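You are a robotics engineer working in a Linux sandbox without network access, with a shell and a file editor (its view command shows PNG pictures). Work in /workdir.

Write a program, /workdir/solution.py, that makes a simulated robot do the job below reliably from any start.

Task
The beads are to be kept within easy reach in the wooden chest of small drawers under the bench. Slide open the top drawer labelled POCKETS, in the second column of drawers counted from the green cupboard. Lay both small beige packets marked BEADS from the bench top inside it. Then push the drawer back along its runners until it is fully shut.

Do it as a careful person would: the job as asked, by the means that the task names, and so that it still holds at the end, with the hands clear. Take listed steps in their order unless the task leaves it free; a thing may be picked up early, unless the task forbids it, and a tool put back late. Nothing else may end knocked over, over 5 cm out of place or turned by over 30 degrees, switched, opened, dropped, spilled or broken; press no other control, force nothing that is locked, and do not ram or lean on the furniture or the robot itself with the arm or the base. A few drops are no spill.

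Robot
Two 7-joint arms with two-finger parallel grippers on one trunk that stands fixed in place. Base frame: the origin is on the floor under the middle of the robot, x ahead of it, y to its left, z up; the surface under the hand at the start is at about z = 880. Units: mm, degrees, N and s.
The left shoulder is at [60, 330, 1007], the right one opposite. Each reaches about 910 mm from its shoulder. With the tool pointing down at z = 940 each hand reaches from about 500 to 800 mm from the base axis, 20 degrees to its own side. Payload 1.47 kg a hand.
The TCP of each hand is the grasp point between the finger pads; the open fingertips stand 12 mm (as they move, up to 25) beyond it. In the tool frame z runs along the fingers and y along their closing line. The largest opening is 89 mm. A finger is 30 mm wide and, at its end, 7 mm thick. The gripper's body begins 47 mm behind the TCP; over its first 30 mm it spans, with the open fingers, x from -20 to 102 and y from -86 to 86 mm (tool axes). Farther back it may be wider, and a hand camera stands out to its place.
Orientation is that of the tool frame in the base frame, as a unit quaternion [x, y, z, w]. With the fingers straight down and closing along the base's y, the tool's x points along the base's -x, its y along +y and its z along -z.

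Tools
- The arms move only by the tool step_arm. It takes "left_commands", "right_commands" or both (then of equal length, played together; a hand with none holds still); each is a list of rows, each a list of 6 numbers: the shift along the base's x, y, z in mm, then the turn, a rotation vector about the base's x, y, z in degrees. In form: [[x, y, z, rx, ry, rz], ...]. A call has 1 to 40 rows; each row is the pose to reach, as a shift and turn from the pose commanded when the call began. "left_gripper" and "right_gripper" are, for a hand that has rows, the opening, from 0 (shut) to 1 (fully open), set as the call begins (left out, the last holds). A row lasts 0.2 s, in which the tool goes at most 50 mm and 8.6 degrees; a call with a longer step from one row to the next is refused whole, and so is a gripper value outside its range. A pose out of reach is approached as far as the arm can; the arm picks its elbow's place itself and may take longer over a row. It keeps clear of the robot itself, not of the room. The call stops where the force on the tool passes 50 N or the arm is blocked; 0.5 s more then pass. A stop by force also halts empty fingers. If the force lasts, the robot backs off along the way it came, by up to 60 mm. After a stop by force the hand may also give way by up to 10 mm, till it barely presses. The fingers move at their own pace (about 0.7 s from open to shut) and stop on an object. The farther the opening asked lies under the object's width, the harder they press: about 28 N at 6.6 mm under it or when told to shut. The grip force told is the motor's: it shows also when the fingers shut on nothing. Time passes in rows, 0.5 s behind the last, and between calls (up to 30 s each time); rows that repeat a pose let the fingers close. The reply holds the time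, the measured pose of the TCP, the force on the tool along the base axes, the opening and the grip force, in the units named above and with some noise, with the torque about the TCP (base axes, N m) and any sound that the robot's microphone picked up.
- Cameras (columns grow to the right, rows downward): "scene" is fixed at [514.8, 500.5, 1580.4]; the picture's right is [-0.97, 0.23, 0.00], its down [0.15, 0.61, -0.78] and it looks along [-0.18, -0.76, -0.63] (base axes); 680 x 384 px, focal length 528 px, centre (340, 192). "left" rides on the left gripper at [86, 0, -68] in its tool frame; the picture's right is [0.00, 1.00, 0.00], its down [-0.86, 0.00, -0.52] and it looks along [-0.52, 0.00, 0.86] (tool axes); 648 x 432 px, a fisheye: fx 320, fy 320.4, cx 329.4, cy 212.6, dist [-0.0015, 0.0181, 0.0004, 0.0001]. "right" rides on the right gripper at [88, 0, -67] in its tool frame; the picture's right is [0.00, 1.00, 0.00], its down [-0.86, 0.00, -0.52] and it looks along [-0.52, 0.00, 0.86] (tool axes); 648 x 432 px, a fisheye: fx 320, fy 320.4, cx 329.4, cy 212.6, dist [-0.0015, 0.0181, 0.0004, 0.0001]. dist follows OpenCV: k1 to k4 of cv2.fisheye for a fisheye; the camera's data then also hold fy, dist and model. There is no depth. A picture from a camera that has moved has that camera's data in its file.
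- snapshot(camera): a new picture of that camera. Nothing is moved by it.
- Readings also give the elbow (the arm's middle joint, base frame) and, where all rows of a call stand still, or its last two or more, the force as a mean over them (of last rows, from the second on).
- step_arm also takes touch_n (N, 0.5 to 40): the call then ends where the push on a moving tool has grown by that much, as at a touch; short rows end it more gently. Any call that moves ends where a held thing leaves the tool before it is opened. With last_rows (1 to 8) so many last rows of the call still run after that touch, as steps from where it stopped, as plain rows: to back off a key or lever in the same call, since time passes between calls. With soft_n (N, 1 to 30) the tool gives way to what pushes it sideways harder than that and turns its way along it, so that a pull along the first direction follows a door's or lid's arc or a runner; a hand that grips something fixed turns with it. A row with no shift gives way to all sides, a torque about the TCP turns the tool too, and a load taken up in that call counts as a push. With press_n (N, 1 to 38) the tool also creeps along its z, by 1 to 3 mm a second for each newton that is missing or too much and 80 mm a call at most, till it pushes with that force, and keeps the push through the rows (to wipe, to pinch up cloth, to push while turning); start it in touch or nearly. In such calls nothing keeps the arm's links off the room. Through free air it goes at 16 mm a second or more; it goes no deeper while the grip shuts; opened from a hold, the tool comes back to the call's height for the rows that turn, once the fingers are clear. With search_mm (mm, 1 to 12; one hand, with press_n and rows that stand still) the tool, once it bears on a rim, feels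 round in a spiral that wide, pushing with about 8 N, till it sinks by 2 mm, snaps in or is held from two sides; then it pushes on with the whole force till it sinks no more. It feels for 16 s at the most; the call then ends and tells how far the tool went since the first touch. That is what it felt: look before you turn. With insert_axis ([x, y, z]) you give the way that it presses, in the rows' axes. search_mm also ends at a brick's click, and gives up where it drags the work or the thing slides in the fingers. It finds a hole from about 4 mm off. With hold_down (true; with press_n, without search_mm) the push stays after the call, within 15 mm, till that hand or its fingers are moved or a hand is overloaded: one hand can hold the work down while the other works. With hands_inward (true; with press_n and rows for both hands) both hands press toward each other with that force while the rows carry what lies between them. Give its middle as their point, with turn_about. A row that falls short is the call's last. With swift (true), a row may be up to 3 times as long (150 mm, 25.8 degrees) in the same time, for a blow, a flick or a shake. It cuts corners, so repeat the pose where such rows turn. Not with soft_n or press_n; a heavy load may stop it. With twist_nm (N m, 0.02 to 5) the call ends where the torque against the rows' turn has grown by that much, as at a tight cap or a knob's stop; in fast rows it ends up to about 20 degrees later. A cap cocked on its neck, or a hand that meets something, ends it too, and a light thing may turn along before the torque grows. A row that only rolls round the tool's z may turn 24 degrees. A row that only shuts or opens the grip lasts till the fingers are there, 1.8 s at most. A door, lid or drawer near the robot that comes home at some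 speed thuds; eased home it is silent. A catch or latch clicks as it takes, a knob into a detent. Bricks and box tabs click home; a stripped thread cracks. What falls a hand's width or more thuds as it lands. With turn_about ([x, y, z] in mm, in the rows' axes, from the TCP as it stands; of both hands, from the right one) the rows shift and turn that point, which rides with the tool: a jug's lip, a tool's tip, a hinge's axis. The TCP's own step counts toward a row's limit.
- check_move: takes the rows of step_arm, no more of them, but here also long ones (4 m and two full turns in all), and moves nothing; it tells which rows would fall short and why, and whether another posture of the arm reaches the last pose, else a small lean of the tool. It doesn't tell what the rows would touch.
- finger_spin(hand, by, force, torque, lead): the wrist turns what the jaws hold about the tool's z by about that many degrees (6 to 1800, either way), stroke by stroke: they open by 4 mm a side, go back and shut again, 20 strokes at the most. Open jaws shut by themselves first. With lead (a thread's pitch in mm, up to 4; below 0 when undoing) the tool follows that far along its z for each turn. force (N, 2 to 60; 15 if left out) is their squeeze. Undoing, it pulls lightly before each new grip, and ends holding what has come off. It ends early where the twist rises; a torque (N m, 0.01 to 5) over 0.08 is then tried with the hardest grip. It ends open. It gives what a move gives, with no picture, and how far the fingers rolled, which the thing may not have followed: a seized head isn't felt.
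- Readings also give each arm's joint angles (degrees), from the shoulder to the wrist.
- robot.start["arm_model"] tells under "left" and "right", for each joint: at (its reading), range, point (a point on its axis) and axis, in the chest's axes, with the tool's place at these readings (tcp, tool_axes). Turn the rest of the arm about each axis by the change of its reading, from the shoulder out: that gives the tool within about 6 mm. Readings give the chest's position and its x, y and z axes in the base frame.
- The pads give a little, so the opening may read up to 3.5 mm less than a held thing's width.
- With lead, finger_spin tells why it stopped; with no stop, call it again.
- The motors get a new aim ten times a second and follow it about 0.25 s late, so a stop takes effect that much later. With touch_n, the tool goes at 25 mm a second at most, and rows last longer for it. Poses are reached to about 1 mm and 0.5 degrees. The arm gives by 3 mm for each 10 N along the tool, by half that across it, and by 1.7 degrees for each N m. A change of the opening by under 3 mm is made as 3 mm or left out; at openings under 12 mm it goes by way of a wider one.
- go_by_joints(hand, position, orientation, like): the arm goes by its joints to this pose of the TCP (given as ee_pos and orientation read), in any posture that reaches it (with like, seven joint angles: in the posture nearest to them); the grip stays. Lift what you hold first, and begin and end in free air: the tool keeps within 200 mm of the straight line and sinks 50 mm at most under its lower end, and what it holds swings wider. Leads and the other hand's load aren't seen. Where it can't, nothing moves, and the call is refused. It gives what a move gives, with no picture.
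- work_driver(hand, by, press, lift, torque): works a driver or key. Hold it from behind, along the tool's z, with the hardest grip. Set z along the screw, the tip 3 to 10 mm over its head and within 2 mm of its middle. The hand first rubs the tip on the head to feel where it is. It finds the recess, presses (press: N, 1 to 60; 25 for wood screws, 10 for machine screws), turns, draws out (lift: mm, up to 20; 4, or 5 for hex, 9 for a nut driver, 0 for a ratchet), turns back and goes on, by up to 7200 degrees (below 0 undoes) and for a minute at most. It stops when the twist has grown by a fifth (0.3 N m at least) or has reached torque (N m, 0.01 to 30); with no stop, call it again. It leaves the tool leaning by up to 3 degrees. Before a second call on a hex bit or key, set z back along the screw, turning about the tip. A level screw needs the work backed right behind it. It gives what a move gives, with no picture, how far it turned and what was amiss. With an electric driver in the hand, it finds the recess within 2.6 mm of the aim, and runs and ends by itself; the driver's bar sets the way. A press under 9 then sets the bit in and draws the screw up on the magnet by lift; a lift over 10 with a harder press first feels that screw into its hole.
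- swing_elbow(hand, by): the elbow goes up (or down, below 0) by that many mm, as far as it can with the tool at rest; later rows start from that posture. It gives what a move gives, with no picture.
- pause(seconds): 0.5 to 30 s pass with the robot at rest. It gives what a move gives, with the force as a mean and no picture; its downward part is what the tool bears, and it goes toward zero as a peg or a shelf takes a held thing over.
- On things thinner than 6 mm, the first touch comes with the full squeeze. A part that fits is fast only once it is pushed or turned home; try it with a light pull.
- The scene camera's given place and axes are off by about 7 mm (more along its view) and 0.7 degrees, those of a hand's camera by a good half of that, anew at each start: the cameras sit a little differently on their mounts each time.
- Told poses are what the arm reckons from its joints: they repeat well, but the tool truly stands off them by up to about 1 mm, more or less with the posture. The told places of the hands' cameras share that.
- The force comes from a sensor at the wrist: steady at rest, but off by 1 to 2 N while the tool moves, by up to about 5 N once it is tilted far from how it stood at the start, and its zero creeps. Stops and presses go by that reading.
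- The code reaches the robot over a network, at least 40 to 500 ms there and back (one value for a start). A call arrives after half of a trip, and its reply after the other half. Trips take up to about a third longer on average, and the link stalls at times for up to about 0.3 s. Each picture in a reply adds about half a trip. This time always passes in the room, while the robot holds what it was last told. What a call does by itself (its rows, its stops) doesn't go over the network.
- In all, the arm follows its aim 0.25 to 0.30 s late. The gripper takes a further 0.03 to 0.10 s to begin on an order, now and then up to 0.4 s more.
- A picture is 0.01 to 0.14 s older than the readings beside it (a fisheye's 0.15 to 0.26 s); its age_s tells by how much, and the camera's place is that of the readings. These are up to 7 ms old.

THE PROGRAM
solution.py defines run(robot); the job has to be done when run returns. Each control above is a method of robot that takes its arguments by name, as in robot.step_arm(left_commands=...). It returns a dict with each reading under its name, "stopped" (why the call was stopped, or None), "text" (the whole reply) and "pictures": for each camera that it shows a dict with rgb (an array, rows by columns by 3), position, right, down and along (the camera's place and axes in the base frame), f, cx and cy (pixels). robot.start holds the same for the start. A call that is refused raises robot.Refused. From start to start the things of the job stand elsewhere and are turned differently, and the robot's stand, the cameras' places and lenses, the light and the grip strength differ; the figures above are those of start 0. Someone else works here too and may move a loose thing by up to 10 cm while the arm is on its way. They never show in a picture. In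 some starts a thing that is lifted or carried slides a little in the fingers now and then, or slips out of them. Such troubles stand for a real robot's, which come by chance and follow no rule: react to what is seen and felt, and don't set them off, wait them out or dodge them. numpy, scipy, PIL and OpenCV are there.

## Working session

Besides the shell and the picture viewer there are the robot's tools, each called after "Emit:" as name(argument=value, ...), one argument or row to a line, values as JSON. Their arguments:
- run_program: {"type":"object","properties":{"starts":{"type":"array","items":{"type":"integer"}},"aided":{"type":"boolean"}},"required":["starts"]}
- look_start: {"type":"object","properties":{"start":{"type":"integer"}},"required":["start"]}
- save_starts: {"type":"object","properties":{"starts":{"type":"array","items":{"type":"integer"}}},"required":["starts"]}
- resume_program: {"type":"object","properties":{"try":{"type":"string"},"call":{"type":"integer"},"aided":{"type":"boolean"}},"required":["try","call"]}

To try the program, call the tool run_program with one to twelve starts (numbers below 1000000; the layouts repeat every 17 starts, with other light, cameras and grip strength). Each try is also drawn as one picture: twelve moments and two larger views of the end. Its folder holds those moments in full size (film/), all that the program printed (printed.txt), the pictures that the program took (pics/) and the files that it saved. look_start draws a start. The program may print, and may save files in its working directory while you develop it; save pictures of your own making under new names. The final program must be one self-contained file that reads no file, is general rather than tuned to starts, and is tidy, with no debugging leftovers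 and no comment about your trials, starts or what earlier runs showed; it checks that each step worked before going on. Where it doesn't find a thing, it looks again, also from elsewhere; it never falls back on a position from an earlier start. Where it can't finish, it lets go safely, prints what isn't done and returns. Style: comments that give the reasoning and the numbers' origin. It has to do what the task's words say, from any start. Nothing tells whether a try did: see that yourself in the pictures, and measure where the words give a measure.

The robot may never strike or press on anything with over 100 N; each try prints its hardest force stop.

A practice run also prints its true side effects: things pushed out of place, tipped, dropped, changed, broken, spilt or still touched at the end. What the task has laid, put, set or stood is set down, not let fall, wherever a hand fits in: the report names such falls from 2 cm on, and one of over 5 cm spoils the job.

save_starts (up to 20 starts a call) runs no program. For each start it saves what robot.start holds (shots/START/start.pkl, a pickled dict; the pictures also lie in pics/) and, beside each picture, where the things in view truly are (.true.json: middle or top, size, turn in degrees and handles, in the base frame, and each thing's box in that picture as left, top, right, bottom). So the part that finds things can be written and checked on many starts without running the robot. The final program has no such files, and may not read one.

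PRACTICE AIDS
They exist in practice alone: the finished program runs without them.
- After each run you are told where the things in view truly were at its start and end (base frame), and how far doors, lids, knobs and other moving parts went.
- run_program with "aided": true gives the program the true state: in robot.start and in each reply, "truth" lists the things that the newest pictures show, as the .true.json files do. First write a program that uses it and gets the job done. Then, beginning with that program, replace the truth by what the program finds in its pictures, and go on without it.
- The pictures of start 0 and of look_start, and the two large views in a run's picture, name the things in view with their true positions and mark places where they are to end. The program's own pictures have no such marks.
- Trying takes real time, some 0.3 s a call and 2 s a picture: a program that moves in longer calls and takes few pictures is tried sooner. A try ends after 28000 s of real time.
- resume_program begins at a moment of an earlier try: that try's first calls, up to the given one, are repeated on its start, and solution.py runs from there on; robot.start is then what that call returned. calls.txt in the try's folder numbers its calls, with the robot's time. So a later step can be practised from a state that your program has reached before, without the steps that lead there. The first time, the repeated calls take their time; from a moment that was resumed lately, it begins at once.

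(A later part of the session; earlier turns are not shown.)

```bash
cd /workdir; sed -n 720,1120p solution.py
```

```text
                self.cell.look_around(turn)
            self.grip = self.choose_grip(PULL) if self.cell.find_frame() else None
            if self.grip is None:
                continue
            label = self.read_label()
            if label is not None:
                self.cell.bench = self.cell.bench.shifted(label[0] - FRONT_X, label[1])
                self.cell.bench = self.cell.bench.shifted(-self.feel_front(), 0)
                return
            self.leave()
        raise Failed("no drawer labelled POCKETS was found within reach")

    def approach(self):
        """Bring the fingers before the bar, wherever the drawer now stands."""
        label = self.read_label()
        if label is not None:
            self.pulled = max(FRONT_X - label[0], 0.0)
        self.grip.hand.go(self.pose(self.pulled, 30), step=15.0)

    def take_bar(self):
        hand = self.grip.hand
        hand.move(self.pose(self.pulled), step=4.0, touch=8.0)
        hand.grip(0)
        return hand.holds(BAR_THICKNESS)

    def slide(self, to, step=15.0, touch=None):
        """Move the held bar, and note from the hand's pose where the drawer then is."""
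        hand = self.grip.hand
        arrived = hand.move(*self.way(self.pulled, to)[1:], step=step, touch=touch)
        bar = hand.read("ee_pos") + BAR_DEPTH * hand.axes()[:, 2]
        self.pulled = -self.cell.bench.from_base(bar)[0]
        return arrived

    def let_go(self):
        """Open the fingers, with the aim taken back to the hand so that it does not spring."""
        hand = self.grip.hand
        hand.move(hand.measured(), step=5.0)
        hand.grip(BAR_OPENING)

    def leave(self):
        hand = self.grip.hand
        off, above = self.way_out(self.pulled)
        if hand.move(off, step=15.0) and hand.move(above):
            hand.upright(above)
            hand.park()
        else:
            hand.withdraw()

    def pull(self, attempt):
        if attempt:  # at first the hand is still there, from finding the drawer
            self.approach()
        # The arm gives under the pull; if much is missing, that is asked for on top.
        if self.take_bar() and self.slide(PULL) and self.pulled < PULL - 10:
            self.slide(2 * PULL - self.pulled)
        done = self.grip.hand.holds(BAR_THICKNESS) and self.pulled >= LEAST_PULL
        self.let_go()
        return done

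    def push(self, attempt):
        self.approach()
        if self.take_bar() and self.slide(min(self.pulled, 12.0)):
            # It is eased home at 4 mm a second, till the push has grown by 8 N. More is
            # asked only if that fails, as from 16 N on the bar slides in the fingers.
            self.slide(-10.0 * (1 + attempt), step=0.8, touch=8.0 + 12 * attempt)
        self.let_go()
        if self.pulled < 6:  # the hand's pose is no proof; a touch of the front is
            self.pulled = self.feel_front()
        return self.pulled < SHUT

    def work(self, stroke, to):
        """Make the stroke and leave. If it fails, the hand begins anew from its resting
        place, with a grip that the robot has checked for the rest of the way."""
        for attempt in range(3):
            if attempt:
                self.grip.hand.withdraw()
                self.grip = self.choose_grip(to) or self.grip
            try:
                if stroke(attempt):
                    return self.leave()
                reason = f"the drawer stands out by about {self.pulled:.0f} mm"
            except Failed as failure:
                reason = failure
        raise Failed(reason)

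    def open(self):
        self.find()
        self.work(self.pull, PULL)

    def shut(self):
        self.cell.park()
        self.work(self.push, 0.0)


# ----------------------------------------------------------------------------------
# The packets
# ----------------------------------------------------------------------------------

# A packet is rigid, but only 18 mm high. It is gripped firmly and deep, so that it stays
# in hand even if it slides a little.
SQUEEZE = 10.0            # under the packet's size, which gives the gripper's full 28 N
TIP_GAP = 1.5             # fingertips above the ground; told poses are good to 1 mm
PLAY = 8.0                # each side of the packet on the way down; a close look is good to 3 mm
HOVERS = (100.0, 40.0)    # the hand looks from this far back on its way in
LIFT = 32.0               # enough to pass over the other packet, and no more in case of a slip
OPEN_X = 20.0             # along this line the bench is clear of the press, and bears a whole packet
SLOTS_Y = (50.0, -50.0)   # end to end in the 218 mm wide drawer, with 20 mm gaps
FREE_HEIGHT = 55.0        # down to this height over a slot, the hand clears all by 10 mm or more
# With more roll than this, the higher finger rides over the packet's 18 mm side.
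ROLLS, PITCHES = (0, 8, -8), (0, 12, -12, 22, -22, 30)


class Transfer(namedtuple("Transfer", "packet hand yaw roll pitch slot")):
    """One way to move a packet: gripped across its width, to a slot in the drawer. With no
    slot it is gripped by its ends, and only drawn out from beside the press."""

    @property
    def size(self):
        return PACKET[0] if self.slot is None else PACKET[1]

    @property
    def opening(self):
        return min(self.size + 2 * PLAY, FULL_OPENING)


def low_parts(opening):
    """The parts of the gripper that are low enough to meet the heat press (tool frame): the
    camera, the box opposite it, and the fingers' linkage up to the knuckles."""
    linkage = [[x, side * (opening / 2 + out), tip_length(opening) - back]
               for x in (-15, 0, 15) for side in (1, -1) for out, back in ((27, 46), (37, 57), (46, 78))]
    return np.array([[102, 0, -66], [65, 0, -66], [-56, 0, -82], *linkage], float)


def apart(one, other):
    return np.linalg.norm(one.centre - other.centre)


def tcp_over(ground, angles, size):
    """Where the TCP is when the fingers hold a packet that lies on this point. The
    pads' middle is 0.7 of the way from the TCP to the tips."""
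    tips = fingertips(angles, size)
    return np.r_[ground[:2] - 0.7 * tips.mean(axis=0)[:2], ground[2] + TIP_GAP - tips[:, 2].min()]


class Packets:
    """Takes the packets from the bench to the open drawer."""

    def __init__(self, cell, drawer):
        self.cell, self.drawer = cell, drawer
        self.loose = []    # packets last seen on the bench
        self.taken = []    # y of the places in the drawer where one was laid or seen
        self.close = []    # packets whose surroundings were seen from close by
        self.misses = []   # transfers that did not work

    def note(self, view, xs=(EDGE_X, 400), ys=(-650, 650)):
        """Add the packets in this view to those known on the bench, and return them."""
        found = find_packets(view, self.cell.bench, xs, ys, BENCH_Z)
        self.loose = found + [old for old in self.loose if all(apart(old, new) > 45 for new in found)]
        return found

    def forget(self, packet):
        self.loose = [other for other in self.loose if other is not packet]

    def look_down(self, x, y):
        """A picture from above this place, or None if it is out of reach. Pitched by 25
        degrees, the camera looks nearly straight down and past the fingers."""
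        options = []
        for hand, yaw in itertools.product(self.cell.hands, (0, 45, -45, 90, -90)):
            pose = hand.wound(self.cell.bench.pose([x, y, CLEAR_Z + 30], yaw, 0, 25))
            if hand.margin([pose]) > 0:
                # Best is the hand that is out already, with its wide picture along the bench.
                cost = 150 * hand.parked + abs(yaw) / 2 + abs(hand.wrist_turn(pose)) / 4
                options.append((cost - min(hand.margin([pose]), 60), hand, pose))
        for _, hand, pose in sorted(options, key=lambda option: option[0]):
            self.cell.make_way_for(hand)
            if hand.can_reach([pose]):
                hand.go(pose, opening=FULL_OPENING)
                return self.cell.look(hand)
        return None

    def search_bench(self):
        """Look along the bench, outwards from the drawer, till a packet is seen."""
        for y in (0, -250, 250, -500, 500):
            view = self.look_down(40, y)
            if view is not None and self.note(view):
                return

    def count_in_drawer(self):
        view = self.look_down(self.slot_x() - 25, 0)
        xs = (INNER_FRONT_X - self.drawer.pulled, FRONT_X)
        found = [] if view is None else find_packets(view, self.cell.bench, xs, (-100, 100), FLOOR_Z)
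        self.taken += [packet.centre[1] for packet in found]
        return len(found)

    def slot_x(self):
        """Midway between the drawer's front wall and the bench edge."""
        return (INNER_FRONT_X - self.drawer.pulled + EDGE_X) / 2

    def grasp_pose(self, transfer, back=0.0):
        """The hand round the packet, or `back` mm short of that."""
        angles = (transfer.yaw, transfer.roll, transfer.pitch)
        point = tcp_over(np.r_[transfer.packet.centre[:2], BENCH_Z], angles, transfer.size)
        return self.cell.bench.pose(point - back * tool_axes(*angles)[:, 2], *angles)

    def way(self, transfer):
        """Poses from the grasp to the packet's new place, always above the bench or the drawer.

        In the drawer the fingers close along its length, and the pitch is that of the
        grasp, so that the packet lies flat again. The hand is turned so that it leans
        away from the side wall; if it is upright, its low camera is to the middle.
        """
        bench, pitch = self.cell.bench, transfer.pitch
        grasp = self.grasp_pose(transfer)
        _, y, z = bench.from_base(grasp[:3]) + LIFT * UP
        # The packet is drawn away from the press before it is turned.
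        front = np.r_[bench.to_base([OPEN_X, y, z]), grasp[3:]]
        if transfer.slot is None:
            return [raised(grasp, z), front, raised(front, grasp[2])]
        side = np.sign(transfer.slot) * (1 if pitch > 0 else -1)
        angles = (90 * side, 0, pitch)
        slot = np.array([self.slot_x(), transfer.slot, FLOOR_Z])
        down = transfer.hand.wound(bench.pose(tcp_over(slot, angles, transfer.size), *angles))
        # Where it leaves the bench, the hand leans towards the robot to spare the arm's reach.
        edge = np.r_[bench.to_base([0, np.clip(y, -70, 70), z]), down[3], -8 * side, pitch]
        return [raised(grasp, z), front, edge, raised(down, z), raised(down, down[2] + FREE_HEIGHT), down]

    def poses(self, transfer):
        return [self.grasp_pose(transfer, back) for back in (HOVERS[0], 0)] + self.way(transfer)

    def crowding(self, transfer):
        """0 if the gripping hand has 12 mm of room all round, and 1 more for each 6 mm less."""
        pose, bench, parts = self.grasp_pose(transfer), self.cell.bench, low_parts(transfer.opening)
        spares = np.array([12, 6, 0, -6])[:, None]
        outward = parts * [1, 1, 0] / np.linalg.norm(parts[:, :2], axis=1)[:, None]
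        parts = bench.from_base(pose[:3] + (parts + spares[..., None] * outward) @ tool_axes(*pose[3:]).T)
        covered = is_covered(self.cell.views, bench, parts.reshape(-1, 3)).reshape(parts.shape[:2])
        return (covered & (parts[..., 2] < PRESS_Z + spares)).any(axis=1).sum()

    def overlap(self, slot):
        """By how much a packet in this slot would lie on one that is in the drawer."""
        return max([PACKET[0] - abs(slot - y) for y in self.taken] + [0])

    def cost(self, transfer):
        """How awkward a transfer is, on a scale where 12 degrees of pitch count 12."""
        hand, poses = transfer.hand, self.poses(transfer)
        if hand.margin(poses) < 0:
            return np.inf
        # Tilt takes pad off the packet's 18 mm side, and roll does so fastest.
        tilt = transfer.pitch ** 2 / 12 + 6 * abs(transfer.roll)
        strain = max(30 - hand.margin(poses), 0)
        twist = max(max(abs(hand.wrist_turn(pose)) for pose in poses) - 130, 0) / 2
        if transfer.slot is None:  # a detour, and of no use to a packet in the open
            place = 90 if transfer.packet.centre[0] > OPEN_X + 40 else np.inf
        else:
            place = 10 * (self.overlap(transfer.slot) - min(map(self.overlap, SLOTS_Y)))
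        # After a miss, another roll helps more than another pitch.
        repeats = sum(40 + 40 * (miss.pitch == transfer.pitch) for miss in self.misses
                      if apart(miss.packet, transfer.packet) < 20 and miss.roll == transfer.roll
                      and abs(wrap(miss.yaw - transfer.yaw)) < 20)
        return tilt + strain + twist + 35 * self.crowding(transfer) ** 1.5 + place + repeats

    def plan(self):
        """The easiest transfer that also leaves the other packet a slot in reach, or None."""
        bench, options = self.cell.bench, []
        for packet, hand, flip, roll, pitch, slot in itertools.product(
                self.loose, self.cell.hands, (0, 180), ROLLS, PITCHES, (*SLOTS_Y, None)):
            yaw = hand.wound(bench.pose(packet.centre, packet.yaw + flip + 90 * (slot is None)))[3] - bench.yaw
            transfer = Transfer(packet, hand, yaw, roll, pitch, slot)
            if (cost := self.cost(transfer)) < np.inf:
                options.append((cost, transfer))

        def total(option):
            cost, transfer = option
            rest = [c for c, other in options if other.packet is not transfer.packet and other.slot != transfer.slot]
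            return cost + (0 if self.taken else min(rest + [300]) / 2)

        for _, transfer in sorted(options, key=total)[:40]:
            self.cell.make_way_for(transfer.hand)
            if transfer.hand.can_reach(self.poses(transfer)):
                return transfer
        return None

    def close_in(self, transfer):
        """Bring the open fingers over the packet. It may have been moved meanwhile, so the
        hand looks twice on its way. Returns the transfer as corrected, or None."""
        hand, planned = transfer.hand, transfer.packet
        x, y, _ = planned.centre
        # A tight place is accepted only if the plan was made from a close look at it, and
        # then with a grade to spare, since a millimetre can tip the grade.
        accepted = self.crowding(transfer) + 1 if any(planned is packet for packet in self.close) else 0
        for back in HOVERS:
            hand.go(self.grasp_pose(transfer, back), opening=transfer.opening)
            self.forget(transfer.packet)
            found = self.note(self.cell.look(hand), (x - 130, x + 130), (y - 130, y + 130))
            same = [packet for packet in found
                    if apart(packet, planned) < 15 and abs(wrap(packet.yaw - planned.yaw, 180)) < 12]
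            self.close += same
            if not same or self.crowding(transfer) > accepted:
                return None
            turned = wrap(same[0].yaw - transfer.packet.yaw, 180)
            transfer = transfer._replace(packet=same[0], yaw=transfer.yaw + turned)
        return transfer

    def pick(self, planned):
        """Grip the packet. Returns the transfer as corrected, or None with the hand drawn back."""
        hand, transfer = planned.hand, self.close_in(planned)
        if transfer is not None:
            grasp = self.grasp_pose(transfer)
            hand.go(self.grasp_pose(transfer, HOVERS[-1] - 8), step=10.0)
            # A touch within the last millimetres is that of the fingertips on the bench.
            if hand.move(grasp, step=3.0, touch=5.0) or hand.distance(grasp) < 4:
                hand.grip(transfer.size - SQUEEZE)
                if hand.holds(transfer.size):
                    self.forget(transfer.packet)
                    return transfer
                hand.grip(transfer.opening)
            self.misses.append(transfer)
        hand.go(self.grasp_pose(transfer or planned, HOVERS[0]), step=20.0)
        return None

    def lay(self, transfer):
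        """Carry the held packet to its new place and set it down; True if it got there. If
        something is in the way it is taken back, and if it slips out, the hand only rises."""
        hand = transfer.hand
        lifted, *across, down = self.way(transfer)
        legs = [(lifted, 10.0, None), *[(pose, 25.0, None) for pose in across],
                (raised(down, down[2] + LIFT), 5.0, 8.0)]
        passed = []
        for pose, step, touch in legs:
            if not hand.move(pose, step=step, touch=touch):
                break
            passed.append(pose)
        arrived = len(passed) == len(legs) and hand.holds(transfer.size)
        if hand.holds(transfer.size):
            if not arrived:
                self.misses.append(transfer)
                hand.move(*passed[::-1], step=15.0)
                down = self.grasp_pose(transfer)
            # It may have slid in the fingers, or come to lie on the other packet, so the
            # ground is found by touch, at 8 mm a second.
            hand.move(raised(hand.pose, down[2] - 6), step=1.6, touch=3.0)
        else:
            print("A packet slipped out of the fingers; it is looked for anew.")
        hand.grip(transfer.size + 10)
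        hand.go(raised(hand.pose, lifted[2]), step=20.0)
        hand.move(raised(hand.pose, CLEAR_Z - 20))  # as high as the arm gets
        return arrived

    def put_away(self):
        for view in self.cell.views[:2]:
            self.note(view)
        inside = 0
        for _ in range(12):  # two transfers, and room for moved packets, misses and slips
            if not self.loose:
                self.search_bench()
            if not self.loose and inside >= 2:
                return  # one packet hides the other's label
            if not self.loose:
                raise Failed(f"{inside} got there, and no other is seen on the bench")
            transfer = self.plan()
            if transfer is None:
                self.loose = []  # what is out of reach is looked for anew
                continue
            try:
                held = self.pick(transfer)
            except Failed:  # the arm was stopped on its way, so another way is planned
                self.misses.append(transfer)
                transfer.hand.withdraw()
                continue
            if held:
                if self.lay(held) and held.slot is not None:
                    self.taken.append(held.slot)
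                    inside += 1
                seen = self.count_in_drawer()
                if seen >= 2:
                    return
                inside = max(inside, seen)
        raise Failed("a packet on the bench could not be reached or kept hold of")


def run(robot):
    cell = Cell(robot)
    drawer = Drawer(cell)

    def attempt(what, step):
        try:
            step()
            return True
        except (Failed, robot.Refused) as reason:
            print(f"Not done: {what} ({reason}).")
            for hand in cell.hands:
                hand.withdraw()
            return False

    if attempt("opening the POCKETS drawer", drawer.open):
        laid = attempt("laying both BEADS packets in the drawer", Packets(cell, drawer).put_away)
    else:
        laid = False
        print("Not done: laying the BEADS packets in the drawer.")
    # A drawer that was moved is shut in any case.
    if drawer.pulled > SHUT and attempt("shutting the drawer", drawer.shut) and laid:
        print("Done: both packets lie in the POCKETS drawer, and it was felt to be shut.")
```

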